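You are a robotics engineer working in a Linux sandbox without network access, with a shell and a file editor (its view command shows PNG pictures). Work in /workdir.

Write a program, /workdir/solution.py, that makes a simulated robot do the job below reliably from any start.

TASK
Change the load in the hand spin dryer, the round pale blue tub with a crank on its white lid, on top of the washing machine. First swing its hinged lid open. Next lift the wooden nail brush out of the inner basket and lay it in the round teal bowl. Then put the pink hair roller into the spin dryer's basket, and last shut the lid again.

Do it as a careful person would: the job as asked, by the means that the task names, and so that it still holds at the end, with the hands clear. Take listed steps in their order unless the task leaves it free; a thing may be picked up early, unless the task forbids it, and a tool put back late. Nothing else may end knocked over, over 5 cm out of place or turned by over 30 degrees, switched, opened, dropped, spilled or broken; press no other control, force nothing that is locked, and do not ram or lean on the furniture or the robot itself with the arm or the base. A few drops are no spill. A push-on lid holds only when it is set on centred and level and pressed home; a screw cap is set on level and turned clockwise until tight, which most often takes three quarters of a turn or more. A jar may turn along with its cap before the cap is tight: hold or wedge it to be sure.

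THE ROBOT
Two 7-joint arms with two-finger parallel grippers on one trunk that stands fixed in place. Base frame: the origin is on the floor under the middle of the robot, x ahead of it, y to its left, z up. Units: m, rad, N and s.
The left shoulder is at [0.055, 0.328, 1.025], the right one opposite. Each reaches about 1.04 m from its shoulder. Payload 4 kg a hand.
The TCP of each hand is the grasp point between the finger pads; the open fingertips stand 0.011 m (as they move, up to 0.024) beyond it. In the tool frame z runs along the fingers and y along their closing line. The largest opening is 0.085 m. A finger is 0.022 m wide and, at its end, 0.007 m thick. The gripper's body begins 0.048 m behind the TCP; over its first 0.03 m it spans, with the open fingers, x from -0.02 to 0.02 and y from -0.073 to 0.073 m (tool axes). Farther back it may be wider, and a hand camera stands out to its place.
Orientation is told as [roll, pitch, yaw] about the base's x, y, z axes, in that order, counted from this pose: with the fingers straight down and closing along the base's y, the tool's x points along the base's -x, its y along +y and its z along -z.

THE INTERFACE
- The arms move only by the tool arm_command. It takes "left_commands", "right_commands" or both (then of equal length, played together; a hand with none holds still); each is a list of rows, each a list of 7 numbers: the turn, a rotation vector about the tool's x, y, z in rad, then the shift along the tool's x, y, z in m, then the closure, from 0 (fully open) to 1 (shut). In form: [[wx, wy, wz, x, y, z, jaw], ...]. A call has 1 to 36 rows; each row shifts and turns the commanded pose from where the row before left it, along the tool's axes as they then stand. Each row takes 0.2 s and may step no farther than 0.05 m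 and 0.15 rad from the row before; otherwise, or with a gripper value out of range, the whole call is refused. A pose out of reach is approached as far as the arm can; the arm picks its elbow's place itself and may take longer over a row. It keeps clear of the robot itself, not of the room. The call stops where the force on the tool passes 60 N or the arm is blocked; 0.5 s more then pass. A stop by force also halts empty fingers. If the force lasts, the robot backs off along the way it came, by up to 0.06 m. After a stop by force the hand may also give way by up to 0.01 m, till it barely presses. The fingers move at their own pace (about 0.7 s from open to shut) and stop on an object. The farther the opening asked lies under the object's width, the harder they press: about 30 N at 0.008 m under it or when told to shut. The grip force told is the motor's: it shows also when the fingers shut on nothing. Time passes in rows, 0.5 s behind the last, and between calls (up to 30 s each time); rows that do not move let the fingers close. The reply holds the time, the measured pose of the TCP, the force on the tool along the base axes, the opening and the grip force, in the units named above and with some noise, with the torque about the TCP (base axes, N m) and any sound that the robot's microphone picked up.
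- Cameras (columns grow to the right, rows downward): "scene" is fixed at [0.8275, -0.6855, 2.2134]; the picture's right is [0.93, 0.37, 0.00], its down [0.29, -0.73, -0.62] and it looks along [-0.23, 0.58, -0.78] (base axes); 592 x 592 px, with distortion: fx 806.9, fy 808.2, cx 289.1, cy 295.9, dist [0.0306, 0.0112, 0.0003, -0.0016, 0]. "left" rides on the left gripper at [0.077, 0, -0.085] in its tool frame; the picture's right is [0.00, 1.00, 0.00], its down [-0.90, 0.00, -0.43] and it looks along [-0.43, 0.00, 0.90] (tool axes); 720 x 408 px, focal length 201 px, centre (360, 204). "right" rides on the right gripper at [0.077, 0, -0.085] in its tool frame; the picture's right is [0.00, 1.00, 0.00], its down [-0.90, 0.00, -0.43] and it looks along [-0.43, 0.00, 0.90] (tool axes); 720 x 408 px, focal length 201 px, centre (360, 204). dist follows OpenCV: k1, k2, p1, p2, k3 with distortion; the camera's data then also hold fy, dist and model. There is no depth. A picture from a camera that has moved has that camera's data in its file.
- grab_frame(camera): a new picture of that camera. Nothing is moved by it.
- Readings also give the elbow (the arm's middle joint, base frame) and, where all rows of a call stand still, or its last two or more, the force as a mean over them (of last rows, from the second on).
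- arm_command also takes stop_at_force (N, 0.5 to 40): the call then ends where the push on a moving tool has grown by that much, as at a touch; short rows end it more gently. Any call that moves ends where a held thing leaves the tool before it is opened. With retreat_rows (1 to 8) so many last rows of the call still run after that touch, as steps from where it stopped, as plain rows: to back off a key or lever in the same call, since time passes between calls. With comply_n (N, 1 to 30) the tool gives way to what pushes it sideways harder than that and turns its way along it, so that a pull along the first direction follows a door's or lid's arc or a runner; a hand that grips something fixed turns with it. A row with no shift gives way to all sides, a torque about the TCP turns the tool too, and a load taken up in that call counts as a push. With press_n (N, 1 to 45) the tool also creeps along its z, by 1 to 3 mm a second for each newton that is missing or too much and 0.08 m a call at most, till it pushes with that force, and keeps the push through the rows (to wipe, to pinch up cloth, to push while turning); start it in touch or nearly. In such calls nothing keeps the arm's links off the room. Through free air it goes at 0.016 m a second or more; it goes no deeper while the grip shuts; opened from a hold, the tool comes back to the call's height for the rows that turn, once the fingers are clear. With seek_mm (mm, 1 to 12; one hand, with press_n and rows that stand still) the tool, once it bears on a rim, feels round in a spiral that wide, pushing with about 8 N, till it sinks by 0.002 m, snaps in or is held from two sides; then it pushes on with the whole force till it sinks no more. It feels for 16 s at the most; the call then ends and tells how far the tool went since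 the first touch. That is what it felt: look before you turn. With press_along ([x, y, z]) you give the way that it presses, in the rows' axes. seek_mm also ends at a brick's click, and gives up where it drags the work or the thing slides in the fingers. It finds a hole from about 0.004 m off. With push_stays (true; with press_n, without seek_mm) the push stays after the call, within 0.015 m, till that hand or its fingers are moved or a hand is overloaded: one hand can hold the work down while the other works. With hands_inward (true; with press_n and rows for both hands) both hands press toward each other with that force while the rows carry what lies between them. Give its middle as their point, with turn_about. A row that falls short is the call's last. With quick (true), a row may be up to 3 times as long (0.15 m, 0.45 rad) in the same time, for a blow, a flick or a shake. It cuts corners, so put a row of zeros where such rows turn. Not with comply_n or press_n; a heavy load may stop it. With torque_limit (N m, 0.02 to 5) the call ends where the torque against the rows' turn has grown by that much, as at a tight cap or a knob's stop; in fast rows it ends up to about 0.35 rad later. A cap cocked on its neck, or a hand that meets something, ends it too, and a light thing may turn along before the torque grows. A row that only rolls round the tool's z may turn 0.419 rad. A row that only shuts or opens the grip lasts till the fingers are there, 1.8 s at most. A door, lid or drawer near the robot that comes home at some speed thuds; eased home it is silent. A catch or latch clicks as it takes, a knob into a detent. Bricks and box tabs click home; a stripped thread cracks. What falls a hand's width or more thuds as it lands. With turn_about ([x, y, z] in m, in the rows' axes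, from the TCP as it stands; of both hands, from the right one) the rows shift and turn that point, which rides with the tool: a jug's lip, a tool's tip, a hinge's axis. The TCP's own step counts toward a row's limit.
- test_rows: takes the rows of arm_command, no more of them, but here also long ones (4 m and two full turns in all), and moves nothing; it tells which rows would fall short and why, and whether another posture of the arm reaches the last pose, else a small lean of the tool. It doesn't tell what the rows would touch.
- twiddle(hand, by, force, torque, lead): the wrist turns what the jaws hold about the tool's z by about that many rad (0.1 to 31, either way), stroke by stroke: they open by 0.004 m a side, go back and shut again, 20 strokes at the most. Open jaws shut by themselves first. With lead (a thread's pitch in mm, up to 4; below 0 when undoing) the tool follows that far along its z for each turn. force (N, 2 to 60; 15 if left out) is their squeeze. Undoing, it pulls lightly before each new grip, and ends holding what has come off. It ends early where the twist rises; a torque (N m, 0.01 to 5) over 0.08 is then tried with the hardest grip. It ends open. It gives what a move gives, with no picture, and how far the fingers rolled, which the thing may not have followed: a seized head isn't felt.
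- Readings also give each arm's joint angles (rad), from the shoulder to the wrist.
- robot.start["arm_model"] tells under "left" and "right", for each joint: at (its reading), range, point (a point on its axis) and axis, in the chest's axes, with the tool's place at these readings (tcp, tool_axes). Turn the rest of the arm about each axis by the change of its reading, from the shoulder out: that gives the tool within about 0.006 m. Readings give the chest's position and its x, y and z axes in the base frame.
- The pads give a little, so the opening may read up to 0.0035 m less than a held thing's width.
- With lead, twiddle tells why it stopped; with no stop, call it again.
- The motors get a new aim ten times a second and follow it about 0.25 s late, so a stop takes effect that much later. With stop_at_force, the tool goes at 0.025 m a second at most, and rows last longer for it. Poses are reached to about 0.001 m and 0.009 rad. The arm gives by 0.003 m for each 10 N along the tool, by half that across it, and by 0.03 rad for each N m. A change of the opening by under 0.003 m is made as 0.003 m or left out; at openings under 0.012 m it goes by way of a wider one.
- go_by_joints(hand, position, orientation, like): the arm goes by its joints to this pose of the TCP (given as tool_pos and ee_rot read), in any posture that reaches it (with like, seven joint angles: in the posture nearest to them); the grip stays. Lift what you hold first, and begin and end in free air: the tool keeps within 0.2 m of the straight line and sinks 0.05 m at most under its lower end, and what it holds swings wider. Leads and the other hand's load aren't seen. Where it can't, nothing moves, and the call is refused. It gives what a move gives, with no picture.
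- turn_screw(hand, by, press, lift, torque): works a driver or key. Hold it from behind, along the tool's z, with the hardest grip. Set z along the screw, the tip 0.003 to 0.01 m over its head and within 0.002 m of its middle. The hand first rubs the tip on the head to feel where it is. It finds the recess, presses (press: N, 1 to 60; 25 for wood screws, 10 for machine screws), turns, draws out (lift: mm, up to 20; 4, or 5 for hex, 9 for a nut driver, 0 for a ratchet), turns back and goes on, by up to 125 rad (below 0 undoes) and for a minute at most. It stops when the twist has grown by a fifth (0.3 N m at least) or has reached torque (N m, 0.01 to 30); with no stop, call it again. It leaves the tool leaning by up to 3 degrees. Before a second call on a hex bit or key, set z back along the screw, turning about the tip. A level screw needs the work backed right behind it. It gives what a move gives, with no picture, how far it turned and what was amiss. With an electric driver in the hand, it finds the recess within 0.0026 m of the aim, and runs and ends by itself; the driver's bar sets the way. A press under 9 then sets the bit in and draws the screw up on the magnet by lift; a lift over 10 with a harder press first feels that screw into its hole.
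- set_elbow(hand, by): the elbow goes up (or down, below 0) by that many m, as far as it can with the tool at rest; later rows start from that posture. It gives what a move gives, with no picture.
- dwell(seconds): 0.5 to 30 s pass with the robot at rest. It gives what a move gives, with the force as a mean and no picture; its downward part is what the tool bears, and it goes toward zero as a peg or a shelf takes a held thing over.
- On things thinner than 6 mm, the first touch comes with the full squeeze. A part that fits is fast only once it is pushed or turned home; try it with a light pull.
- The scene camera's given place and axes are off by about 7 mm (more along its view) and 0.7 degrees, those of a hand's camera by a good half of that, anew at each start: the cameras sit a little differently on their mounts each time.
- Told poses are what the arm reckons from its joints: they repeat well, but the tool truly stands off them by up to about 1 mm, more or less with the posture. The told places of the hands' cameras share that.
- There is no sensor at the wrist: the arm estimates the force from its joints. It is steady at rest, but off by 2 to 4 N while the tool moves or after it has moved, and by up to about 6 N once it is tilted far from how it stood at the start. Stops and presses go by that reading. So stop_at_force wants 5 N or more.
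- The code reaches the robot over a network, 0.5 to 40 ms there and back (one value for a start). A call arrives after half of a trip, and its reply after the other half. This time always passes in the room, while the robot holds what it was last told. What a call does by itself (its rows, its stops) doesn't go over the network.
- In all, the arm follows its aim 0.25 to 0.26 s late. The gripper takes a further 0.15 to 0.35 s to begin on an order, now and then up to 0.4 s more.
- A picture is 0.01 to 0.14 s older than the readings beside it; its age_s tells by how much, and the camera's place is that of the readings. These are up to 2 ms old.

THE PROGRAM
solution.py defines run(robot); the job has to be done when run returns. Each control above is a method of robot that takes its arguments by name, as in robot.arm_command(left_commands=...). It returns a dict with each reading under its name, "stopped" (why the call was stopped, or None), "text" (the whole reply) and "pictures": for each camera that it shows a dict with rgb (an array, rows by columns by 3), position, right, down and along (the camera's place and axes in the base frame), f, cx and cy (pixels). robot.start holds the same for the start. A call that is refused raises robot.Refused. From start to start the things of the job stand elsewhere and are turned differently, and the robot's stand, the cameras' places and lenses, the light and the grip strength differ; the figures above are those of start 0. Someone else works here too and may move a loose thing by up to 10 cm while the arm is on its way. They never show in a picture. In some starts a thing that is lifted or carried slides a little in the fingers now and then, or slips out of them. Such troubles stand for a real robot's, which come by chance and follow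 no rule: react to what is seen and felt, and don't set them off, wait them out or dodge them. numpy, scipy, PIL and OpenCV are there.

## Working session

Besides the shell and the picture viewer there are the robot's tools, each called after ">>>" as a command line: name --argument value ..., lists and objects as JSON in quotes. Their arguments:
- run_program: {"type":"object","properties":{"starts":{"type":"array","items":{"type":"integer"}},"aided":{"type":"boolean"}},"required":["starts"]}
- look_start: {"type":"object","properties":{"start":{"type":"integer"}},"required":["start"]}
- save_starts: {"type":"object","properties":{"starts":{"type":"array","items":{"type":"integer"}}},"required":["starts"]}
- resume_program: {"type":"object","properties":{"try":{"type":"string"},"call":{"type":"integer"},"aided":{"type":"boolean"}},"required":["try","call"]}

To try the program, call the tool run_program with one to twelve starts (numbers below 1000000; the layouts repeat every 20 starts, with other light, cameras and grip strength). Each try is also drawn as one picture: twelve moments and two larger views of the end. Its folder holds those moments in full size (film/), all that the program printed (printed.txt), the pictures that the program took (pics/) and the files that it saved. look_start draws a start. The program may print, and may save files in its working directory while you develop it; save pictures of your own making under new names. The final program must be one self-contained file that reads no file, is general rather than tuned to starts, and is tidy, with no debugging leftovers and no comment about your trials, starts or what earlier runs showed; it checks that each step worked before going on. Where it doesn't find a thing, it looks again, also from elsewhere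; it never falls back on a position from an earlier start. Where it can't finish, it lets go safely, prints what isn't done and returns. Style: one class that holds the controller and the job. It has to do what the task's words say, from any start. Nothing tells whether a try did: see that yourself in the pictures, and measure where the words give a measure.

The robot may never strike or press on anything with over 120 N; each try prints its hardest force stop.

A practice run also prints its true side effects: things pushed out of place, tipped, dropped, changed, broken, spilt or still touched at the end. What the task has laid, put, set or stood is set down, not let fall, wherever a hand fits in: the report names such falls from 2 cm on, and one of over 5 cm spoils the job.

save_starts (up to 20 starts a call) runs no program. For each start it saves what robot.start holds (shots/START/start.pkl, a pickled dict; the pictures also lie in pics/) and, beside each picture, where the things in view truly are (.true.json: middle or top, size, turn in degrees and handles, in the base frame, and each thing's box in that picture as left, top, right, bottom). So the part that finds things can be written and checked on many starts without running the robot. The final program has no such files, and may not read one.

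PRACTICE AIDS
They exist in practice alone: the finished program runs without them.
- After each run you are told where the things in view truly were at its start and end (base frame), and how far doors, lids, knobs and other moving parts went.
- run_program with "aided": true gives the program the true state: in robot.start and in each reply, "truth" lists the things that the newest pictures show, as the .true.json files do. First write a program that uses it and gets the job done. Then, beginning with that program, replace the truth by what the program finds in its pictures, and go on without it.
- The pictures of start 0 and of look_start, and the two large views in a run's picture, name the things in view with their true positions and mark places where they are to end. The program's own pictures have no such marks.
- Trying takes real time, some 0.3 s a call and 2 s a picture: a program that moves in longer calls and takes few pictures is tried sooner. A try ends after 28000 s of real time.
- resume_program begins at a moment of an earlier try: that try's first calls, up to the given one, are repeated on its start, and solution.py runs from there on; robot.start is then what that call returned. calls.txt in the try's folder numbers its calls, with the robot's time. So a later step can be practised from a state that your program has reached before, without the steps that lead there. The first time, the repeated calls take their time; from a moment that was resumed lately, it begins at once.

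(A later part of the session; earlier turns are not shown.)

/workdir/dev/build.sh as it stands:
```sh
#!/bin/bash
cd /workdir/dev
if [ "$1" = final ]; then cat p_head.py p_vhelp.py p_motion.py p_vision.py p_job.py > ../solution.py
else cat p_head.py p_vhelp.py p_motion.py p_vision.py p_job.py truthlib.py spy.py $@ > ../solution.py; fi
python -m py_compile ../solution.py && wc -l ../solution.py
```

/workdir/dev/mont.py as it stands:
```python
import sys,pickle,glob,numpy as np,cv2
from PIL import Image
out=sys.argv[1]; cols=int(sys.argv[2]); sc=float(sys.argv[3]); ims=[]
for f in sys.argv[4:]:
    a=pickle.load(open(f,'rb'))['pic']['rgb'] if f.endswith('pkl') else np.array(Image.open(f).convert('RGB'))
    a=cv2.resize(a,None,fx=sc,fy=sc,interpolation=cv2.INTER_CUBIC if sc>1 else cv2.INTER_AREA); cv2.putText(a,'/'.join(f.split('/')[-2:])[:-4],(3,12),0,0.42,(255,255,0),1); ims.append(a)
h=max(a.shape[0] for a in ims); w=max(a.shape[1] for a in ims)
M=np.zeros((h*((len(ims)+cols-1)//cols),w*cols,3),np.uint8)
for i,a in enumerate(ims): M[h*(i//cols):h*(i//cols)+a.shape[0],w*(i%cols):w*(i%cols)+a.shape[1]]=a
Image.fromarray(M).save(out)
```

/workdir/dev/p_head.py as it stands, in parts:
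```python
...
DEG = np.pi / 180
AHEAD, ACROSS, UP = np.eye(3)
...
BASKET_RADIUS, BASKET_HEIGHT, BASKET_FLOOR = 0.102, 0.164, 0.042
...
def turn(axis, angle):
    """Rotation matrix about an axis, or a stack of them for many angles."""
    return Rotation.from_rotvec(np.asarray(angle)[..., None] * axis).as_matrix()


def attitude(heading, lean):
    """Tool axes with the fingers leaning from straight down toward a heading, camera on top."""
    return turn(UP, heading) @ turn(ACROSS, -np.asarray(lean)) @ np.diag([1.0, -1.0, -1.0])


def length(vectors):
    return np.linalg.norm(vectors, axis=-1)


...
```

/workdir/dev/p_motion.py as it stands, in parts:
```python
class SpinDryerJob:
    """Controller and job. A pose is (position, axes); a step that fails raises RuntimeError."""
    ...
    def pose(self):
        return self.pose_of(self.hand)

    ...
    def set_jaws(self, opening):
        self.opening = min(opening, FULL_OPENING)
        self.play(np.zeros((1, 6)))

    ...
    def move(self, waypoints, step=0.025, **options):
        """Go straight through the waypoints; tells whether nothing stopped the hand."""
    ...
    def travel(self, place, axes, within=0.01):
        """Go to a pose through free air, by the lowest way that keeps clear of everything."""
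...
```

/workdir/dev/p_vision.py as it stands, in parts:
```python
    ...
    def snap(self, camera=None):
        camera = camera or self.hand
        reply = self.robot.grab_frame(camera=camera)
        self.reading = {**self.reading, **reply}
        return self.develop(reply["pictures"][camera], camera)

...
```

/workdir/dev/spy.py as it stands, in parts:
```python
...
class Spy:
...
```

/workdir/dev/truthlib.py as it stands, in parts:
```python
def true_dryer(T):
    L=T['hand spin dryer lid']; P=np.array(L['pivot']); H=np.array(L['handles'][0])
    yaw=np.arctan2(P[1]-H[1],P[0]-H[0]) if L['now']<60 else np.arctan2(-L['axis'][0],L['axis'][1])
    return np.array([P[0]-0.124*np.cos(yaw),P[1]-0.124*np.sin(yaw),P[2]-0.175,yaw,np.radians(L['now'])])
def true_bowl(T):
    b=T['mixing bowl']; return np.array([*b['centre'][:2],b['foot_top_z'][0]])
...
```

```bash
cd /workdir; cat dev/p_vhelp.py; cat dev/spy.py dev/rep.py dev/lg.sh dev/off.py
```

```text
def project(view, points):
    """Pixels at which points show; far outside the picture for those behind the camera."""
    local = (points - view["eye"]) @ view["axes"].T
    x, y = np.moveaxis(np.clip(local[..., :2] / np.maximum(local[..., 2:], 1e-4), -9, 9), -1, 0)
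    k1, k2, p1, p2, k3 = view["dist"]
    r2 = x * x + y * y
    gain = 1 + np.polyval([k3, k2, k1, 0], np.minimum(r2, 1))
    flat = np.stack([x * gain + 2 * p1 * x * y + p2 * (r2 + 2 * x * x),
                     y * gain + 2 * p2 * x * y + p1 * (r2 + 2 * y * y)], -1)
    return flat * view["lens"].diagonal()[:2] + view["lens"][:2, 2]


def on_level(view, pixel, height):
    """Where the line of sight through a pixel meets a level plane."""
    x, y = cv2.undistortPoints(np.float64([[pixel]]), view["lens"], view["dist"]).ravel()
    ray = np.array([x, y, 1]) @ view["axes"]
    return view["eye"] + ray * (height - view["eye"][2]) / min(ray[2], -1e-3)


def sample(image, pixels):
    """Values of an image at a table of pixels; zero outside."""
    return cv2.remap(np.asarray(image, np.float32), np.float32(pixels), None, cv2.INTER_LINEAR)


def colour_mask(view, name):
    (low, high), (weak, strong), dark = COLOURS[name]
    hue, saturation, value = np.moveaxis(view["hsv"], -1, 0)
    return (((hue - low) % 360 < high - low) & (saturation > weak) & (saturation <= strong)
            & (value > dark))


def colour_patches(view, kind):
    """Pixels of each patch of a load's colour."""
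    mask = cv2.morphologyEx(np.uint8(colour_mask(view, kind)), cv2.MORPH_OPEN, np.ones((3, 3)))
    count, labels = cv2.connectedComponents(cv2.dilate(mask, np.ones((3, 3))))
    patches = []
    for label in range(1, count):
        rows, columns = np.nonzero((labels == label) & (mask > 0))
        _, saturation, value = view["hsv"][rows, columns].T
        vivid = saturation * value > 0.4 * np.median(saturation * value)
        if vivid.sum() > 25 and np.percentile(saturation, 80) > COLOURS[kind][1][0] + 0.04:
            patches.append(np.column_stack([columns, rows])[vivid])
    return patches


def worktop_grid(height, pitch):
    return combinations(np.arange(*SEARCH_X, pitch), np.arange(*SEARCH_Y, pitch), [height]).T


def colour_contrast(view, name, inside, outside):
    """For each row: how much more of the inside points than of the outside ones have a colour."""
    mask = cv2.GaussianBlur(np.float32(colour_mask(view, name)), (0, 0), 0.8)
    inner, outer = project(view, inside), project(view, outside)
    shown = sample(view["clear"], inner) * sample(view["clear"], outer)
    return np.mean(shown * (sample(mask, inner) - sample(mask, outer)), 1)


def tub_likeness(view, feet):
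    """How well a pale blue band, as wide and tall as the tub's wall, shows over each foot point."""
    angles, heights = np.linspace(-1, 1, 9), np.linspace(0.02, 0.14, 5)
    pairs = [(a, 0.115, 0.140, a, 0.090, 0.184) for a in angles]
    pairs += [(a, 0.112, 0.020, a, 0.135, 0.000) for a in angles]
    pairs += [(1.0 * side, 0.114, h, 1.45 * side, 0.135, h) for h in heights for side in (-1, 1)]
    facing = turn(UP, bearing(view["eye"] - feet)).transpose(0, 2, 1)
    inside, outside = [feet[:, None] + np.column_stack([r * np.cos(a), r * np.sin(a), h]) @ facing
                       for a, r, h in np.reshape(np.transpose(pairs), (2, 3, -1))]
    return colour_contrast(view, "tub", inside, outside)


def bowl_likeness(view, feet, band):
    """How well teal ends at the rim of a bowl on each foot point, give or take a band."""
    middles = feet[:, None] + BOWL_HEIGHT * UP
    return colour_contrast(view, "bowl", middles + (BOWL_RADIUS - band) * ring(36),
                           middles + (BOWL_RADIUS + band) * ring(36))


def load_likeness(view, kind, axes, middles):
    """How well a load's colour ends at its outline, for each place of its middle."""
    corners = load_corners(kind) @ axes.T
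    hull = corners[cv2.convexHull(np.float32(project(view, middles.mean(0) + corners)),
                                  returnPoints=False).ravel()]
    hull = np.vstack([hull, hull[:1]])
    way = np.concatenate([[0], np.cumsum(length(np.diff(hull, axis=0)))])
    outline = np.column_stack([np.interp(np.linspace(0, way[-1], 40), way, part) for part in hull.T])
    outward = np.cross(np.gradient(outline, axis=0), middles.mean(0) + outline - view["eye"])
    outward /= length(outward)[:, None]
    points = middles[:, None] + outline
    return np.mean([colour_contrast(view, kind, points - band * outward, points + band * outward)
                    for band in (0.002, 0.005)], 0)


def dryer_edges(states, eye):
    """Points, directions and weights of the dryer's edges as an eye sees them, for each state."""
    on_lid = []
    for face, rim, tab in ((UP, LID_TOP, TAB_TOP), (-UP, 0, TAB_BOTTOM)):
        on_lid += [(HINGE_BACK * AHEAD + LID_RADIUS * side + rim * UP, side, face) for side in ring(48)[3:-2]]
        on_lid += [((TAB_END, y, tab), AHEAD, face) for y in np.linspace(-0.4, 0.4, 7) * TAB_WIDTH]
        on_lid += [((x, y * TAB_WIDTH / 2, tab), y * ACROSS, face) for y in (-1, 1)
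                   for x in np.linspace(TAB_ROOT + 0.002, TAB_END - 0.003, 5)]
    circles = (FOOT_RADIUS, 0, -UP), (TUB_RADIUS, TUB_HEIGHT, UP), (BASKET_RADIUS, BASKET_HEIGHT, UP)
    on_tub = [(radius * side + height * UP, side, face) for radius, height, face in circles for side in ring(36)]
    hinge, lid = lid_frame(states)
    parts = []
    for edges, origin, axes in ((on_lid, hinge, lid), (on_tub, states[:, :3], turn(UP, states[:, 3]))):
        parts.append(np.array(edges).transpose(1, 0, 2)[:, None] @ axes.transpose(0, 2, 1))
        parts[-1][0] += origin[:, None]
    points, sides, faces = np.concatenate(parts, 2)
    # An edge with one face toward the eye is an outline; with both, only a faint crease.
    in_sight = sum(np.sum((eye - points) * normals, -1) > 0 for normals in (sides, faces))
    weights = np.choose(in_sight, [0, 1, 0.25])
    weights[states[:, 4] < 25 * DEG, -2 * 36:] = 0
    return points, np.cross(sides, faces), weights


def dryer_likeness(views, states, blur):
    """Mean sharpness of the pictures across the dryer's edges, for each state."""
    total = 0
    for view in views:
        image = view["blurred"][blur]
        points, directions, weights = dryer_edges(states, view["eye"])
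        pixels = project(view, points)
        along = project(view, points + 0.001 * directions) - pixels
        along *= blur / (length(along)[..., None] + 1e-9)
        across, lengthwise = [length(sample(image, pixels + step) - sample(image, pixels - step))
                              for step in (along[..., ::-1] * [1, -1], along)]
        edge = np.maximum(across - lengthwise, 0)
        edge = np.where(sample(view["clear"], pixels) > 0.99, edge / (edge + 0.06), 0.25)
        total = total + np.average(edge, 1, weights)
    return total / len(views)


def project_off_mount(view, points, errors):
    """Pixels of points for each error (shift, turn about the TCP) in how a hand camera sits."""
    place, axes = view["tool"]
    local = ((points - place) @ axes - errors[:, None, :3]) @ turn(errors[:, 3:], 1.0)
    return project(view, place + local @ axes.T)


def pad_likeness(views, errors, blur):
    """For each mounting error: how well the dark pads of the open fingers fill their outlines."""
    half, tip = FULL_OPENING / 2, tip_depth(FULL_OPENING) - 0.0015
    corners = np.array([(HALF_FINGER, half + 0.002, -0.02), (HALF_FINGER, half + 0.002, tip),
                        (HALF_FINGER, half + 0.0005, tip), (-HALF_FINGER, half + 0.0005, tip),
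                        (-HALF_FINGER, half + 0.0005, -0.02)])
    outline = np.vstack([np.linspace(a, b, int(length(a - b) / 0.002) + 3)[1:-1]
                         for a, b in zip(corners, corners[1:])])
    steps = []
    for view, side in itertools.product(views, (-1, 1)):
        place, axes = view["tool"]
        pixels = project_off_mount(view, place + outline * [1, side, 1] @ axes.T, errors)
        along = np.gradient(pixels, axis=1)
        outward = side * blur * along[..., ::-1] * [-1, 1] / length(along)[..., None]
        outer, inner = [sample(view["blurred"][blur], pixels + step).mean(-1) + 0.05
                        for step in (outward, -outward)]
        steps.append(np.tanh(3 * np.log(outer / inner)))
    return np.mean(steps, (0, 2))


def view_agreement(views, points, errors):
    """For each mounting error: how alike the fine detail at some points is from view to view."""
    details = [sample((view["blurred"][FINE] - view["blurred"][COARSE])[..., 1],
                      project_off_mount(view, points, errors)) for view in views]
    details = np.tanh(40 * np.array(details))
    return length(np.mean(details / length(details)[..., None], 0))


def maximise(score, start, spread, rounds=10):
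    """Cross-entropy search for the best-scoring state about a start; gives state and score."""
    random = np.random.default_rng(0)
    best, spread = np.array(start, float), np.array(spread, float)
    for _ in range(rounds):
        trials = np.vstack([best, best + spread * random.standard_normal((120, len(best)))])
        scores = score(trials)
        order = np.argsort(-scores)
        best, spread = trials[order[0]], 0.4 * spread + 0.6 * trials[order[:12]].std(0)
    return best, scores.max()


def drift(likeness, state, pitch):
    """The level shift of a state that a picture speaks for; zero unless it fits clearly better."""
    steps = pitch * np.arange(-int(0.11 / pitch), int(0.11 / pitch) + 1)
    shifts = combinations(steps, steps, *[[0]] * (len(state) - 2)).T
    scores = likeness(state + shifts) - np.minimum(8 * length(shifts), 0.06)
    return shifts[np.argmax(scores)] * (scores.max() > 0.2)


def fit_dryer(views, guess):
    """State of the dryer near a guess that best fits the pictures, and how well it does."""
    def likeness(blur):
        return lambda states: dryer_likeness(views, states, blur)

    state, _ = maximise(likeness(COARSE), guess, [0.008, 0.008, 0.005, 0, 0], 5)
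    for index, values in ((4, np.arange(0, 101, 1.0)), (3, np.arange(-45, 46, 1.0))) * 2:
        trials = np.tile(state, (len(values), 1))
        trials[:, index] = values * DEG
        state = trials[np.argmax(likeness(COARSE)(trials) + likeness(FINE)(trials))]
    return maximise(likeness(FINE), state, [0.002, 0.002, 0.003, 0.015, 0.015], 14)


def fit_bowl(view, guess):
    """Foot point of the bowl near a guess that best fits a picture, and how well it does."""
    return maximise(lambda feet: np.mean([bowl_likeness(view, feet, band) for band in (0.002, 0.008)], 0),
                    guess, [0.015, 0.015, 0], 7)


def fit_load(kind, sightings, guess):
    """Pose of a load whose outline matches its patch in every view, and the misfit in pixels."""
    views, patches = zip(*sightings)
    directions = ring(16)[:, :2].T
    corners = load_corners(kind)
    seen = np.concatenate([(patch @ directions).max(0) for patch in patches])
    rests = [np.eye(3), turn(AHEAD if kind == BRUSH else -ACROSS, np.pi / 2)]

    def axes_of(state, rest):
        return turn(np.array([*state[4:], 0]), 1.0) @ turn(UP, state[3]) @ rest

    def misfit(state, rest):
        points = state[:3] + corners @ axes_of(state, rest).T
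        drawn = np.concatenate([(project(view, points) @ directions).max(0) for view in views])
        return np.concatenate([drawn - seen, 10 * state[4:]])

    fits = [(least_squares(misfit, [*guess, yaw, 0, 0], args=(rest,), loss="soft_l1", max_nfev=25,
                           x_scale=[0.01] * 3 + [0.3] * 3), rest)
            for rest in rests for yaw in np.arange(3) * np.pi / 3]
    fit, rest = min(fits, key=lambda pair: pair[0].cost)
    return (fit.x[:3], axes_of(fit.x, rest)), np.mean(abs(fit.fun))




import pickle, sys, contextlib, time, traceback
np.set_printoptions(precision=4, suppress=True, linewidth=200)
class Spy:
    def __init__(s, robot):
        s.r=robot; s.Refused=robot.Refused; s.T={}; s.n=0; s.calls=0; s.start=s.note(robot.start); s.job=None
        pickle.dump(robot.start,open('start.pk','wb'))
    def note(s,r):
        for x in r.get('truth') or []: s.T[x['name']]=x
        return r
    def who(s):
        return '/'.join(f.name for f in traceback.extract_stack() if hasattr(SpinDryerJob,f.name) and f.name not in('run','play','move','snap','transfer','search','measure_dryer','measure_load','measure_bowl'))
    def state(s):
        T=s.T; o=''
        if 'hand spin dryer lid' in T: d=true_dryer(T); o+=f" D{d[:3].round(3)} {T['hand spin dryer lid']['now']}"
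        for k,n in(('nail brush','N'),('hair roller','R'),('mixing bowl','B')):
            if k in T: o+=f" {n}{T[k]['centre']}"+(f"t{T[k].get('tilt')}" if T[k].get('tilt') else '')
        return o.replace(', ',' ')
    def log(s,r,extra=''):
        h=s.job.hand; s.calls+=1; s.note(r)
        z=(Rotation.from_euler('xyz',r[h+'_ee_rot']).as_matrix()@FINGERS_DOWN)[:,2]
        print(f"#{s.calls} {r['clock']} {s.who()} {extra} p{np.round(r[h+'_tool_pos'],3)} lean{np.degrees(np.arccos(-z[2])):.0f} F{np.round(r[h+'_ft_force'])} w{r[h+'_grip_width']} g{r[h+'_gripper_force']} |q{np.round(r[h+'_joint angles'],1)} e{np.round(r[h+'_elbow'],2)}|{s.state()}",'STOP '+r['stopped'] if r['stopped'] else '',*[f'{k}={v}' for k,v in r.items() if 'sound' in k or 'hear' in k or 'micro' in k])
        return r
    def arm_command(s,**k): return s.log(s.r.arm_command(**k),f"n{len(k[s.job.hand+'_commands'])}")
    def go_by_joints(s,**k): return s.log(s.r.go_by_joints(**k))
    def set_elbow(s,**k): return s.log(s.r.set_elbow(**k))
    def dwell(s,**k): return s.log(s.r.dwell(**k))
    def grab_frame(s,camera):
        r=s.note(s.r.grab_frame(camera=camera)); s.calls+=1; j=s.job; tag=s.who().replace('/look_at','').replace('/','-')
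        pickle.dump(dict(pic=r['pictures'][camera],truth=dict(s.T),seen=[x['name'] for x in r.get('truth') or []],cam=camera,hand=j.hand,reading={k:v for k,v in {**j.reading,**r}.items() if k!='pictures'},mount=j.mount_error,held=j.held,dryer=None if j.dryer is None else j.dryer.copy(),bowl=j.bowl,loads=dict(j.loads)),open(f's{s.calls:03d}_{camera}_{tag}.pkl','wb'))
        return r
def run(robot):
    with open('log.txt','w',buffering=1) as f, contextlib.redirect_stdout(f):
        spy=Spy(robot); job=spy.job=SpinDryerJob(spy); t=time.process_time()
        def wrapm(name,after):
            fn=getattr(job,name)
            def g(*a,**k):
                r=fn(*a,**k)
                try: print('  =',name,after(r,*a))
                except KeyError: print('  =',name,'(no truth)',r if name.endswith('moved') else (job.dryer if 'dryer' in name else job.bowl if 'bowl' in name else [(k,v[0],v[1][:,0]) for k,v in job.loads.items()]))
                return r
            setattr(job,name,g)
        wrapm('find_dryer',lambda r,*a:('err',((job.dryer-true_dryer(spy.T))*[1e3,1e3,1e3,57.3,57.3]).round(1)))
        wrapm('find_bowl',lambda r,*a:('err',((job.bowl-true_bowl(spy.T))*1e3).round(1)))
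        wrapm('find_load',lambda r,k,*a:(k,'err',((job.loads[k][0]-true_load(spy.T,k)[0])*1e3).round(1),job.loads[k][1][:,0].round(2),true_load(spy.T,k)[1][:,0].round(2)))
        wrapm('plan_grasp',lambda r,k:(r[0][0]-job.loads[k][0],r[0][1][:,2].round(2),r[1],'gap',job.descent_clearance(r[0][0][None],r[0][1][None],r[1],k)))
        wrapm('calibrate_camera',lambda r:(job.mount_error*[1e3,1e3,1e3,57.3,57.3,57.3]).round(2))
        def wrapf(name,after):
            fn=globals()[name]
            def g(*a,**k):
                r=fn(*a,**k); print('  ~',name,spy.who(),after(r,*a)); return r
            globals()[name]=g
        wrapf('drift',lambda r,l,st,p:((r[:2]*1e3).round(1),l(np.array([st,st+r])).round(2)))
        wrapf('fit_dryer',lambda r,*a:(r[0],round(r[1],2)))
        wrapf('fit_load',lambda r,*a:(r[0][0],r[0][1][:,0].round(2),round(r[1],2)))
        job.run(); print('cpu',time.process_time()-t)
    for l in open('log.txt'):
        if l.startswith(('Trying','Giving','The hand')): print(l.strip())
import sys,re,glob,numpy as np
num=lambda t:np.array([float(x) for x in re.findall(r'-?\d+\.?\d*(?:e-?\d+)?',t)])
np.set_printoptions(precision=3,suppress=True,linewidth=200)
for d in sorted(glob.glob(f'/workdir/runs/{sys.argv[1]}*'),key=lambda d:int(d.split('start')[1].split('_')[0])):
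    L=open(d+'/log.txt').read().splitlines(); C=[l for l in L if l.startswith('#')]
    e=np.array([num(re.search(r' e\[(.*?)\]',l)[1]) for l in C]); q=np.array([num(re.search(r'\|q\[(.*?)\]',l)[1]) for l in C])
    F=np.array([num(re.search(r' F\[(.*?)\]',l)[1]) for l in C])
    D=np.array([num(m[1]) for l in C if (m:=re.search(r' D\[(.*?)\]',l))])
    B=np.array([num(m[1]) for l in C if (m:=re.search(r' B\[(.*?)\]',l))])
    def err(n): 
        a=[abs(num(re.search(r"'err', array\((.*?)\)",l)[1])) for l in L if l.startswith('  = '+n) and "'err'" in l]
        return ' '.join('%.1f'%x for x in np.max(a,0)) if a else '-'
    gaps=[round(num(l.split("'gap'")[1])[0]*1e3) for l in L if "'gap'" in l]
    print(d.split('/')[-1],f"t{C[-1].split()[1]} ez{e[:,2].min():.2f} q2>{q[:-1,1].min():.1f} elb{sum('raise_elbow' in l for l in C)} F{np.linalg.norm(F,axis=1).max():.0f}",
      f"D{np.linalg.norm(D-D[0],axis=1).max()*1e3:.0f} B{np.linalg.norm(B-B[0],axis=1).max()*1e3:.0f}" if len(D) else '',f"| {err('find_dryer')} | {err('find_bowl')} | {err('find_load')} | gaps{gaps}")
    for l in C:
        if 'heard=' in l and 'heard=None' not in l or ('STOP' in l and not re.search('lower_to_touch|stroke_lid n',l)):
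            print('     ',re.sub(r'\|q.*\|','',l).split(' p[')[0],re.sub(r'.*(STOP.{0,75}|heard=.*).*',r'\1',l), 'LEFT' if 'left the tool' in l else '')
#!/bin/bash
# lg.sh run pattern
grep -E "$2" /workdir/runs/$1/log.txt | sed 's/|q.*|//; s/array//g; s/np.float..//g; s/, dtype=float32//; s/[(),]//g; s/  */ /g' | cut -c1-${3:-170}
import pickle,glob,time,sys
from PIL import Image
exec(''.join(open(f'dev/{n}.py').read() for n in 'p_head p_vhelp p_motion p_vision p_job truthlib'.split()))
np.set_printoptions(precision=3,suppress=True,linewidth=200)
def ld(f): return pickle.load(open(f,'rb'))
class FR:
    def __init__(s,st): s.start=st
def jobof(run): return SpinDryerJob(FR(ld(run+'/start.pk')))
def viewof(j,f):
    d=ld(f); j.reading=d['reading']; j.hand=d['hand']; j.held=d['held']; j.mount_error=d.get('mount',np.zeros(6)); return j.develop(d['pic'],d['cam']),d['truth']
SC=np.array([1e3,1e3,1e3,57.3,57.3])
CAMAX=np.array([[0,1,0],[-np.cos(CAMERA_SQUINT),0,-np.sin(CAMERA_SQUINT)],[-np.sin(CAMERA_SQUINT),0,np.cos(CAMERA_SQUINT)]])
import os
MOUNT=ld('dev/mount.pk') if os.path.exists('dev/mount.pk') else {}
def cview(j,f,s):
    v,T=viewof(j,f)
    if 'scene' not in f: v['eye']=v['eye']+v['axes'].T@CAMAX@MOUNT[s]
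    return v,T
```

```bash
cd /workdir; dev/lg.sh 012_start2 'pick_up|set_down|plan_grasp|Trying' 230 | head -70; ls runs/012_start2 | head -80
```

```text
 = plan_grasp [ 0.0279 -0.0031 0.0115] [ 0.47 -0.05 -0.88] 0.064 'gap' [0.0123]
#31 56.7 pick_up/set_jaws n1 p[ 0.726 -0.096 1.071] lean51 F[-2. -2. 1.] w0.0641 g0.0 D[ 0.79 -0.007 0.846] 93.9 N[0.79 -0.006 0.902] R[0.557 0.012 0.878] B[0.564 -0.262 0.876] 
#32 60.8 pick_up/descend/travel n17 p[ 0.819 -0.008 0.992] lean30 F[-1. -1. -1.] w0.0641 g0.1 D[ 0.79 -0.007 0.846] 93.9 N[0.79 -0.006 0.902] R[0.557 0.012 0.878] B[0.564 -0.262 0.876] 
 ~ drift pick_up/descend/load_moved [ 0. -2.5] [0.89 0.92]
#34 62.9 pick_up/descend n7 p[ 0.819 -0.009 0.961] lean28 F[-1. -1. -0.] w0.0641 g0.1 D[ 0.79 -0.007 0.846] 93.9 N[0.79 -0.006 0.902] R[0.557 0.012 0.878] B[0.564 -0.262 0.876] 
 ~ drift pick_up/descend/load_moved [0. 2.5] [0.83 0.86]
#36 65.2 pick_up/descend n8 p[ 0.82 -0.008 0.923] lean28 F[-0. -1. -1.] w0.0641 g0.0 D[ 0.79 -0.007 0.846] 93.9 N[0.79 -0.006 0.902] R[0.557 0.012 0.878] B[0.564 -0.262 0.876] 
 ~ drift pick_up/descend/load_moved [0. 0.] [0.47 0.47]
#38 66.7 pick_up/set_jaws n1 p[ 0.819 -0.008 0.923] lean28 F[-0. -2. -1.] w0.038 g23.4 D[ 0.79 -0.007 0.846] 93.9 N[0.79 -0.004 0.902]t1 R[0.557 0.012 0.878] B[0.564 -0.262 0.876] 
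#39 69.0 pick_up/rise/shift n14 p[ 0.819 -0.008 1.011] lean31 F[-0. -1. 1.] w0.018 g0.1 D[ 0.79 -0.007 0.846] 93.9 N[0.815 -0.026 0.907]t77 R[0.557 0.012 0.878] B[0.564 -0.262 0.876] STOP stopped in row 8 right hand: the held thin
Trying again: the nail brush slipped out of the fingers.
 = plan_grasp [ 0.0107 -0.0026 0.0115] [ 0.46 -0.11 -0.88] 0.052 'gap' [0.0033]
#50 89.3 pick_up/set_jaws n1 p[ 0.726 -0.095 1.071] lean50 F[-0. -3. -1.] w0.0524 g0.0 D[ 0.79 -0.007 0.846] 93.9 N[0.815 -0.026 0.907]t77 R[0.557 0.012 0.878] B[0.564 -0.262 0.876] 
#51 92.9 pick_up/descend/travel n15 p[ 0.825 -0.032 0.988] lean30 F[ 0. -1. 1.] w0.0524 g0.0 D[ 0.79 -0.007 0.846] 93.9 N[0.815 -0.026 0.907]t77 R[0.557 0.012 0.878] B[0.564 -0.262 0.876] 
 ~ drift pick_up/descend/load_moved [0. 0.] [0.6 0.6]
#53 95.1 pick_up/descend n6 p[ 0.826 -0.032 0.959] lean29 F[-0. -1. -2.] w0.0524 g0.1 D[ 0.79 -0.007 0.846] 93.9 N[0.815 -0.026 0.907]t77 R[0.557 0.012 0.878] B[0.564 -0.262 0.876] 
 ~ drift pick_up/descend/load_moved [0. 0.] [0.68 0.68]
#55 97.7 pick_up/descend n9 p[ 0.827 -0.032 0.918] lean28 F[-1. -1. 1.] w0.0524 g0.0 D[ 0.79 -0.007 0.846] 93.9 N[0.815 -0.026 0.907]t77 R[0.557 0.012 0.878] B[0.564 -0.262 0.876] 
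 ~ drift pick_up/descend/load_moved [-2.5 0. ] [0.47 0.54]
#57 99.2 pick_up/set_jaws n1 p[ 0.826 -0.031 0.919] lean28 F[-1. -1. 2.] w0.0288 g21.4 D[ 0.79 -0.007 0.846] 93.9 N[0.814 -0.028 0.907]t91 R[0.557 0.012 0.878] B[0.564 -0.262 0.876] 
#58 102.5 pick_up/rise/shift n14 p[ 0.827 -0.033 1.08 ] lean36 F[-2. -2. -1.] w0.0288 g22.5 D[ 0.79 -0.007 0.846] 93.9 N[0.816 -0.029 1.066]t96 R[0.557 0.012 0.878] B[0.564 -0.262 0.876] 
#59 107.0 set_down/descend/travel n19 p[ 0.579 -0.259 0.99 ] lean22 F[-2. -3. -1.] w0.0288 g21.8 D[ 0.79 -0.007 0.846] 93.9 N[0.564 -0.261 0.974]t90 R[0.557 0.012 0.878] B[0.564 -0.262 0.876] 
 ~ drift set_down/descend/bowl_moved [0. 0.] [0.84 0.84]
#62 109.3 set_down/descend n8 p[ 0.579 -0.259 0.953] lean22 F[-2. -3. -0.] w0.0288 g21.7 D[ 0.79 -0.007 0.846] 93.9 N[0.564 -0.261 0.938]t90 R[0.557 0.012 0.878] B[0.564 -0.262 0.876] 
 ~ drift set_down/descend/bowl_moved [0. 0.] [0.94 0.94]
#65 111.7 set_down/descend n8 p[ 0.579 -0.261 0.915] lean22 F[-1. -2. -1.] w0.0288 g21.5 D[ 0.79 -0.007 0.846] 93.9 N[0.564 -0.263 0.9]t90 R[0.557 0.012 0.878] B[0.564 -0.262 0.876] 
 ~ drift set_down/descend/bowl_moved [0. 0.] [0.81 0.81]
#68 117.0 set_down/lower_to_touch n26 p[ 0.58 -0.261 0.886] lean22 F[-2. -4. 2.] w0.0288 g21.9 D[ 0.79 -0.007 0.846] 93.9 N[0.565 -0.262 0.871]t90 R[0.557 0.012 0.878] B[0.564 -0.262 0.876] STOP stopped in row 23 right hand: the f
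#69 118.1 set_down/lower_to_touch/let_go/set_jaws n1 p[ 0.58 -0.26 0.886] lean22 F[-2. -2. 1.] w0.0428 g0.0 D[ 0.79 -0.007 0.846] 93.9 N[0.564 -0.262 0.87]t90 R[0.557 0.012 0.878] B[0.564 -0.262 0.876] 
#70 120.2 set_down/lower_to_touch/let_go/rise/shift n8 p[ 0.58 -0.26 0.971] lean22 F[-1. -2. -1.] w0.0428 g0.0 D[ 0.79 -0.007 0.846] 93.9 N[0.564 -0.262 0.87]t90 R[0.557 0.012 0.878] B[0.564 -0.262 0.876] 
 = plan_grasp [-0.0028 -0.0019 0.0233] [ 0.35 0.24 -0.91] 0.055999999999999994 'gap' [0.0327]
#85 139.5 pick_up/set_jaws n1 p[ 0.528 -0.055 0.957] lean51 F[-1. -5. -1.] w0.0563 g0.0 D[ 0.79 -0.007 0.846] 93.9 N[0.564 -0.262 0.87]t90 R[0.557 0.012 0.878] B[0.564 -0.262 0.876] 
#86 142.6 pick_up/descend/travel/raise_elbow p[ 0.528 -0.055 0.957] lean51 F[-2. -4. -0.] w0.0563 g0.0 D[ 0.79 -0.007 0.846] 93.9 N[0.564 -0.262 0.87]t90 R[0.557 0.012 0.878] B[0.564 -0.262 0.876] 
#87 145.1 pick_up/descend/travel n7 p[0.554 0.01 0.972] lean25 F[-1. -2. 0.] w0.0563 g0.0 D[ 0.79 -0.007 0.846] 93.9 N[0.564 -0.262 0.87]t90 R[0.557 0.012 0.878] B[0.564 -0.262 0.876] 
 ~ drift pick_up/descend/load_moved [2.5 2.5] [0.78 0.89]
#89 147.2 pick_up/descend n7 p[0.554 0.01 0.941] lean25 F[-2. -1. -2.] w0.0563 g0.0 D[ 0.79 -0.007 0.846] 93.9 N[0.564 -0.262 0.87]t90 R[0.557 0.012 0.878] B[0.564 -0.262 0.876] 
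 ~ drift pick_up/descend/load_moved [0. 0.] [0.88 0.88]
#91 149.5 pick_up/descend n8 p[0.554 0.01 0.901] lean25 F[-2. -2. 0.] w0.0563 g0.1 D[ 0.79 -0.007 0.846] 93.9 N[0.564 -0.262 0.87]t90 R[0.557 0.012 0.878] B[0.564 -0.262 0.876] 
 ~ drift pick_up/descend/load_moved [0. 0.] [0.86 0.86]
#93 150.8 pick_up/set_jaws n1 p[0.554 0.01 0.901] lean25 F[-2. -2. 0.] w0.0317 g23.3 D[ 0.79 -0.007 0.846] 93.9 N[0.564 -0.262 0.87]t90 R[0.557 0.013 0.878] B[0.564 -0.262 0.876] 
#94 152.5 pick_up/rise/shift n6 p[0.554 0.01 0.972] lean25 F[-1. -0. -2.] w0.0317 g22.9 D[ 0.79 -0.007 0.846] 93.9 N[0.564 -0.262 0.87]t90 R[0.557 0.012 0.948] B[0.564 -0.262 0.876] 
#95 155.8 set_down/descend/travel n19 p[0.694 0.007 1.116] lean25 F[-2. -2. 2.] w0.0184 g0.0 D[ 0.79 -0.007 0.846] 93.9 N[0.564 -0.262 0.87]t90 R[0.296 0.185 0.04]t126 B[0.564 -0.262 0.876] STOP stopped in row 13 right hand: the h
Trying again: the hand did not get where it was sent.
Trying again: the hair roller is nowhere to be seen.
Trying again: the hair roller is nowhere to be seen.
Trying again: the hair roller is nowhere to be seen.
Trying again: the hair roller is nowhere to be seen.
Trying again: the hair roller is nowhere to be seen.
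Trying again: the hair roller is nowhere to be seen.
Trying again: the hair roller is nowhere to be seen.
Trying again: the hair roller is nowhere to be seen.
Trying again: the hair roller is nowhere to be seen.
calls.txt
film
film.png
log.txt
pics
printed.txt
s002_right_calibrate_camera.pkl
s004_right_calibrate_camera.pkl
s006_right_calibrate_camera.pkl
s008_right_open_lid-find_dryer.pkl
s010_right_open_lid-find_dryer.pkl
s014_right_open_lid-dryer_moved.pkl
s021_right_open_lid-find_dryer.pkl
s023_right_open_lid-find_dryer.pkl
s025_right_find_bowl.pkl
s026_scene_find_bowl.pkl
s028_right_find_load.pkl
s030_right_find_load.pkl
s033_right_pick_up-descend-load_moved.pkl
s035_right_pick_up-descend-load_moved.pkl
s037_right_pick_up-descend-load_moved.pkl
s044_right_find_bowl.pkl
s045_scene_find_bowl.pkl
s047_right_find_load.pkl
s049_right_find_load.pkl
s052_right_pick_up-descend-load_moved.pkl
s054_right_pick_up-descend-load_moved.pkl
s056_right_pick_up-descend-load_moved.pkl
s060_right_set_down-descend-bowl_moved.pkl
s061_scene_set_down-descend-bowl_moved.pkl
s063_right_set_down-descend-bowl_moved.pkl
s064_scene_set_down-descend-bowl_moved.pkl
s066_right_set_down-descend-bowl_moved.pkl
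s067_scene_set_down-descend-bowl_moved.pkl
s073_right_find_bowl.pkl
s074_scene_find_bowl.pkl
s076_right_find_load.pkl
s078_right_find_load.pkl
s079_scene_find_load.pkl
s082_right_find_load.pkl
s084_right_find_load.pkl
s088_right_pick_up-descend-load_moved.pkl
s090_right_pick_up-descend-load_moved.pkl
s092_right_pick_up-descend-load_moved.pkl
s099_right_find_load.pkl
s101_right_find_load.pkl
s102_scene_find_load.pkl
s104_right_find_load.pkl
s105_scene_find_load.pkl
s107_right_find_load.pkl
s109_right_find_load.pkl
s111_right_find_load.pkl
s113_right_find_load.pkl
s115_right_find_load.pkl
s117_right_find_load.pkl
s119_scene_find_load.pkl
s121_right_find_load.pkl
s122_scene_find_load.pkl
s124_right_find_load.pkl
s126_right_find_load.pkl
s128_right_find_load.pkl
s130_right_find_load.pkl
s132_right_find_load.pkl
s134_right_find_load.pkl
s136_scene_find_load.pkl
s138_right_find_load.pkl
s139_scene_find_load.pkl
s141_right_find_load.pkl
s143_right_find_load.pkl
s145_right_find_load.pkl
s147_right_find_load.pkl
s149_right_find_load.pkl
s151_right_find_load.pkl
s153_scene_find_load.pkl
s155_right_find_load.pkl
s156_scene_find_load.pkl
s158_right_find_load.pkl
s160_right_find_load.pkl
s162_right_find_load.pkl
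s164_right_find_load.pkl
```

```bash
cd /workdir; python dev/mont.py dev/m.png 2 1 runs/012_start2/s082_right_find_load.pkl runs/012_start2/s084_right_find_load.pkl runs/012_start2/s090*.pkl runs/012_start2/s092*.pkl; cat runs/012_start2/printed.txt | head -20; grep -E '^#(39|95) ' runs/012_start2/log.txt | sed 's/.*STOP/STOP/'
```

```text
Trying again: the nail brush slipped out of the fingers.
Trying again: the hand did not get where it was sent.
Trying again: the hair roller is nowhere to be seen.
Trying again: the hair roller is nowhere to be seen.
Trying again: the hair roller is nowhere to be seen.
Trying again: the hair roller is nowhere to be seen.
Trying again: the hair roller is nowhere to be seen.
Trying again: the hair roller is nowhere to be seen.
Trying again: the hair roller is nowhere to be seen.
Trying again: the hair roller is nowhere to be seen.
Trying again: the hair roller is nowhere to be seen.
Giving up: the hair roller could not be brought to its place. Not done: put the hair roller into the basket, shut the lid.
STOP stopped in row 8 (right hand): the held thing left the tool; the commanded pose is now the measured one
STOP stopped in row 13 (right hand): the held thing left the tool; the commanded pose is now the measured one heard=thud, thud
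```

View /workdir/dev/m.png

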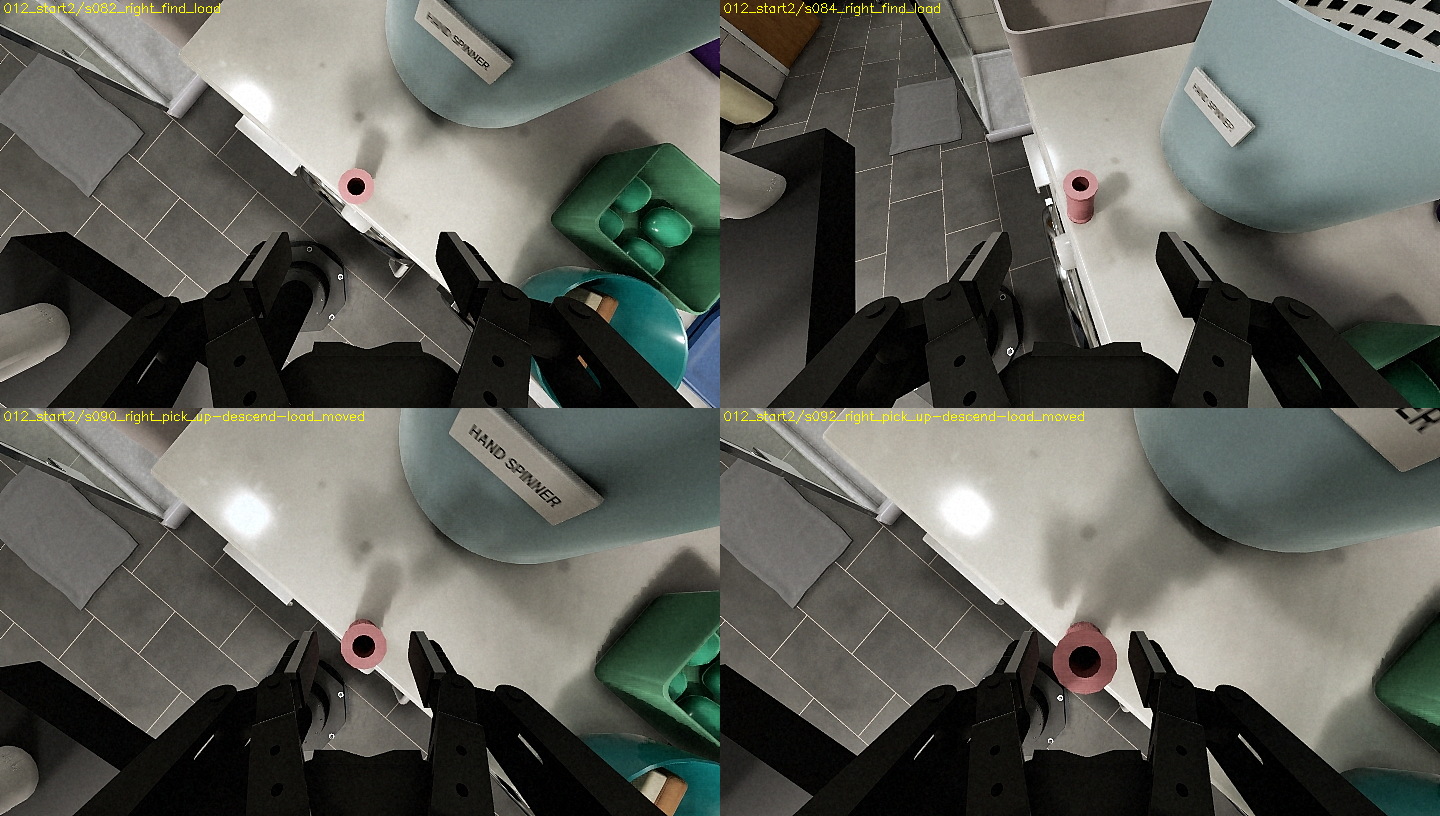

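```bash
cd /workdir; cat dev/truthlib.py; cat dev/e4.py | head -40; dev/lg.sh 012_start25 'let_go' 200; grep -n "" runs/012_start25/calls.txt | sed -n '50,58p' | cut -c1-150
```

```text
def true_dryer(T):
    L=T['hand spin dryer lid']; P=np.array(L['pivot']); H=np.array(L['handles'][0])
    yaw=np.arctan2(P[1]-H[1],P[0]-H[0]) if L['now']<60 else np.arctan2(-L['axis'][0],L['axis'][1])
    return np.array([P[0]-0.124*np.cos(yaw),P[1]-0.124*np.sin(yaw),P[2]-0.175,yaw,np.radians(L['now'])])
def true_bowl(T):
    b=T['mixing bowl']; return np.array([*b['centre'][:2],b['foot_top_z'][0]])
def true_load(T,kind):
    t=T[kind]; c=np.array(t['centre']); h=t['foot_top_z'][1]-t['foot_top_z'][0]
    if kind==ROLLER and h>0.055: return c,turn(ACROSS,-np.pi/2)
    return c+(0.0075*UP if kind==BRUSH else 0),turn(UP,np.radians(t['yaw']))
def run(robot):
    import io,contextlib
    with open('log.txt','w') as f, contextlib.redirect_stdout(f): go(robot)
def go(robot):
    s=Base(robot)
    p=np.array([0.66,0.15,1.35])
    s.joints('left',p,attitude(0,np.pi/2),s.arm['left'].ik(p,attitude(0,np.pi/2),[0,0,0,1.6,0,1,0])[0])
    s.joints('right',[0.65,-0.08,1.15],attitude(1.3,1.5)); s.move('right',[(np.array([0.6,-0.04,1.27]),attitude(1.5,1.75))])
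    for roll in (0,np.pi/2,-np.pi/2):
        s.move('left',[(p,attitude(0,np.pi/2)),(p,attitude(0,np.pi/2,roll))],jaw=0); s.shot('right')
        if roll>0:
            for j in (0.35,1):
                s.move('left',[],jaw=j,still=1); s.shot('right'); 
    for i in range(3): s.move('left',[],still=1)
#49 83.8 set_down/lower_to_touch/let_go/set_jaws n1 p[ 0.573 -0.032 0.898] lean3 F[-0. -0. 0.] w0.052 g0.1 D[0.774 0.244 0.854] 94.0 N[0.572 -0.032 0.874] R[0.645 0.08 0.886] B[0.574 -0.033 0.884] 
#50 85.7 set_down/lower_to_touch/let_go/rise/shift n7 p[ 0.573 -0.033 0.98 ] lean2 F[ 1. 0. -1.] w0.052 g0.1 D[0.774 0.244 0.854] 94.0 N[0.572 -0.032 0.874] R[0.645 0.08 0.886] B[0.574 -0.033 0.884] 
#82 137.1 set_down/lower_to_touch/let_go/set_jaws n1 p[0.788 0.242 0.953] lean20 F[-1. 1. 1.] w0.0456 g0.1 D[0.774 0.244 0.854] 94.0 N[0.572 -0.032 0.874] R[0.791 0.241 0.928] B[0.574 -0.033 0.884] 
#83 140.0 set_down/lower_to_touch/let_go/rise/shift n12 p[0.788 0.243 1.089] lean20 F[-1. 1. -1.] w0.0456 g0.1 D[0.774 0.244 0.854] 94.0 N[0.572 -0.032 0.874] R[0.791 0.241 0.928] B[0.574 -0.033 0.884
50:50 85.7 s arm_command
51:51 86.8 s arm_command
52:52 88.5 s arm_command
53:53 88.5 s grab_frame
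54:54 88.7 s grab_frame
55:55 90.0 s arm_command
56:56 90.0 s grab_frame
57:57 92.4 s arm_command
58:58 92.4 s grab_frame
```

```bash
cd /workdir; cat > dev/x_wall.py <<'EOF'

def run(robot):
    with open('log.txt','w',buffering=1) as f, contextlib.redirect_stdout(f):
        spy=Spy(robot); j=spy.job=SpinDryerJob(spy); j.opening=0.052
        j.snap('scene'); j.dryer=true_dryer(spy.T); j.bowl=true_bowl(spy.T)
        for h in (0.006,0.04):
            j.dryer=true_dryer(spy.T)
            j.set_jaws(0.085)
            c=j.dryer[:3]+(BASKET_FLOOR+h+0.008)*UP
            # fingers closing radially, canted so only the outer fingertip reaches the wall
            ax=turn(AHEAD,20*DEG)@attitude(0,10*DEG)
            tip=ax@np.array([0,-0.0495,0.011])
            p=c+0.07*ACROSS-tip+0.035*UP*(h<0.01)*0
            p[2]=max(p[2],j.worktop+BASKET_FLOOR+0.034)
            j.travel(p+0.12*UP-0.02*ACROSS,ax); j.move([(p,ax)],0.005,stop_at_force=6)
            for r in np.arange(0.080,0.103,0.002):
                j.move([(p+(r-0.07)*ACROSS,ax)],0.002); j.snap('scene')
                t=j.pose[0]+j.pose[1]@np.array([0,-0.0495,0.011]); d=true_dryer(spy.T)
                print('Trying',round(r,3),(t-d[:3]).round(4),(d-j.dryer)[:3].round(4),j.reading['left_ft_force'])
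                if length((d-j.dryer)[:2])>0.003: break
            j.move([(p,ax)])
    for l in open('log.txt'):
        if l.startswith(('Trying','Giving','The hand')): print(l.strip())
EOF
dev/build.sh x_wall.py
```

```text
1221 ../solution.py
```

>>> resume_program --try "012_start25" --call 50 --aided true

```text
start 25: the program ran to its end; ended at 123 s after 41 calls; force stops 0; side effects: none; picture: runs/013_start25/film.png
truly, at the start (base frame, m): hand spin dryer lid middle [0.772, 0.244, 1.032], turned to -0.0 degrees (shut 0.0, open 100.0); mixing bowl middle [0.574, -0.033, 0.884], turned -1.0 degrees; hair roller middle [0.645, 0.08, 0.886], turned -62.0 degrees; spin dryer crank middle [0.737, 0.244, 1.057], turned to 0.0 degrees (shut 0.0, open 360.0); face cloth middle [0.662, -0.419, 0.86], its own corners [[0.604, -0.53, 0.857], [0.608, -0.529, 0.864], [0.614, -0.309, 0.863], [0.61, -0.31, 0.857]], 53% lying open; tumble dryer water tank middle [0.561, -0.369, 0.773], slid to 0.0 (shut 0.0, open 0.2); tumble dryer program dial middle [0.476, -0.551, 0.781], turned to -0.0 degrees (shut 0.0, open 315.0); washing machine soap drawer middle [0.601, 0.257, 0.774], slid to 0.0 (shut 0.0, open 0.2)
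truly, at the end (base frame, m): hand spin dryer lid middle [0.908, 0.248, 1.155], turned to 94.0 degrees (shut 0.0, open 100.0); nail brush middle [0.572, -0.032, 0.874], turned -36.0 degrees; mixing bowl middle [0.574, -0.033, 0.884], turned -1.0 degrees; hair roller middle [0.645, 0.08, 0.886], turned -62.0 degrees; spin dryer basket middle [0.772, 0.252, 0.945], turned to 0.0 degrees (shut 0.0, open 360.0); hand spin dryer middle [0.77, 0.252, 0.939], turned -92.0 degrees; washing machine soap drawer middle [0.601, 0.257, 0.774], slid to 0.0 (shut 0.0, open 0.2); laundry capsule middle [0.733, 0.004, 0.868], turned -91.0 degrees; laundry capsule middle [0.687, 0.005, 0.868], turned -91.0 degrees; laundry capsule tub middle [0.709, -0.025, 0.879], turned -91.0 degrees; laundry capsule middle [0.732, -0.056, 0.868], turned -91.0 degrees; laundry capsule middle [0.686, -0.055, 0.868], turned -91.0 degrees; washing machine program dial middle [0.507, 0.078, 0.781], turned to -0.0 degrees (shut 0.0, open 315.0); face cloth middle [0.662, -0.419, 0.86], its own corners [[0.604, -0.53, 0.857], [0.608, -0.529, 0.864], [0.614, -0.309, 0.863], [0.61, -0.31, 0.857]], 53% lying open; tumble dryer water tank middle [0.561, -0.369, 0.773], slid to 0.0 (shut 0.0, open 0.2); tumble dryer program dial middle [0.476, -0.551, 0.781], turned to -0.0 degrees (shut 0.0, open 315.0)
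truly, parts that move: hand spin dryer lid turns from 0 (shut) to 100 (open) degrees: -0 at the start, -0 to 94 on the way, 94 at the end; spin dryer crank turns from 0 (shut) to 360 (open) degrees: 0 at the start, 0 to 0 on the way, 0 at the end; tumble dryer water tank slides from 0 (shut) to 200 (open) mm: 0 at the start, 0 to 0 on the way, 0 at the end; tumble dryer program dial turns from 0 (shut) to 315 (open) degrees: -0 at the start, -0 to -0 on the way, -0 at the end; washing machine soap drawer slides from 0 (shut) to 200 (open) mm: 0 at the start, 0 to 0 on the way, 0 at the end; washing machine program dial turns from 0 (shut) to 315 (open) degrees: -0 at the start, -0 to -0 on the way, -0 at the end; spin dryer basket turns from 0 (shut) to 360 (open) degrees: -0 at the start, -0 to -0 on the way, -0 at the end; spin dryer basket turns from 0 (shut) to 360 (open) degrees: 0.4 at the start, 0.4 to 0.4 on the way, 0.4 at the end
Trying 0.08 [0.0002 0.0794 0.0837] [0. 0. 0.] [0.4, -1.5, 0.5]
Trying 0.082 [0.0002 0.0819 0.0827] [0. 0. 0.] [0.2, 0.5, 0.1]
Trying 0.084 [-0.0005  0.0844  0.0825] [0. 0. 0.] [0.0, 1.4, 1.1]
Trying 0.086 [-0.0001  0.0861  0.0827] [0. 0. 0.] [-0.5, 0.0, 0.4]
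Trying 0.088 [0.0001 0.0883 0.0829] [0. 0. 0.] [-1.6, 0.0, 0.1]
Trying 0.09 [0.0004 0.0889 0.0826] [0. 0. 0.] [0.0, -0.8, -0.7]
Trying 0.092 [-0.0007  0.09    0.0825] [0. 0. 0.] [1.9, -3.1, 0.2]
Trying 0.094 [0.0011 0.0903 0.0832] [-0.001   0.0042  0.    ] [1.4, -4.6, 0.6]
Trying 0.08 [-0.0001  0.0805  0.0898] [0. 0. 0.] [1.5, -1.1, 0.0]
Trying 0.082 [0.0002 0.0817 0.0913] [0. 0. 0.] [-0.1, 0.0, 0.3]
Trying 0.084 [0.     0.0838 0.0894] [0. 0. 0.] [0.3, -0.2, -0.4]
Trying 0.086 [-0.0006  0.0859  0.0892] [0. 0. 0.] [-0.2, 1.8, -0.5]
Trying 0.088 [-0.0004  0.089   0.0909] [0. 0. 0.] [-0.8, 0.0, 0.6]
Trying 0.09 [0.0011 0.0896 0.0894] [0. 0. 0.] [0.6, 0.6, 1.0]
Trying 0.092 [-0.0004  0.0903  0.0901] [0. 0. 0.] [1.5, -2.5, -0.7]
Trying 0.094 [0.0017 0.0907 0.0907] [-0.001  0.003  0.   ] [1.6, -2.8, 2.0]
```

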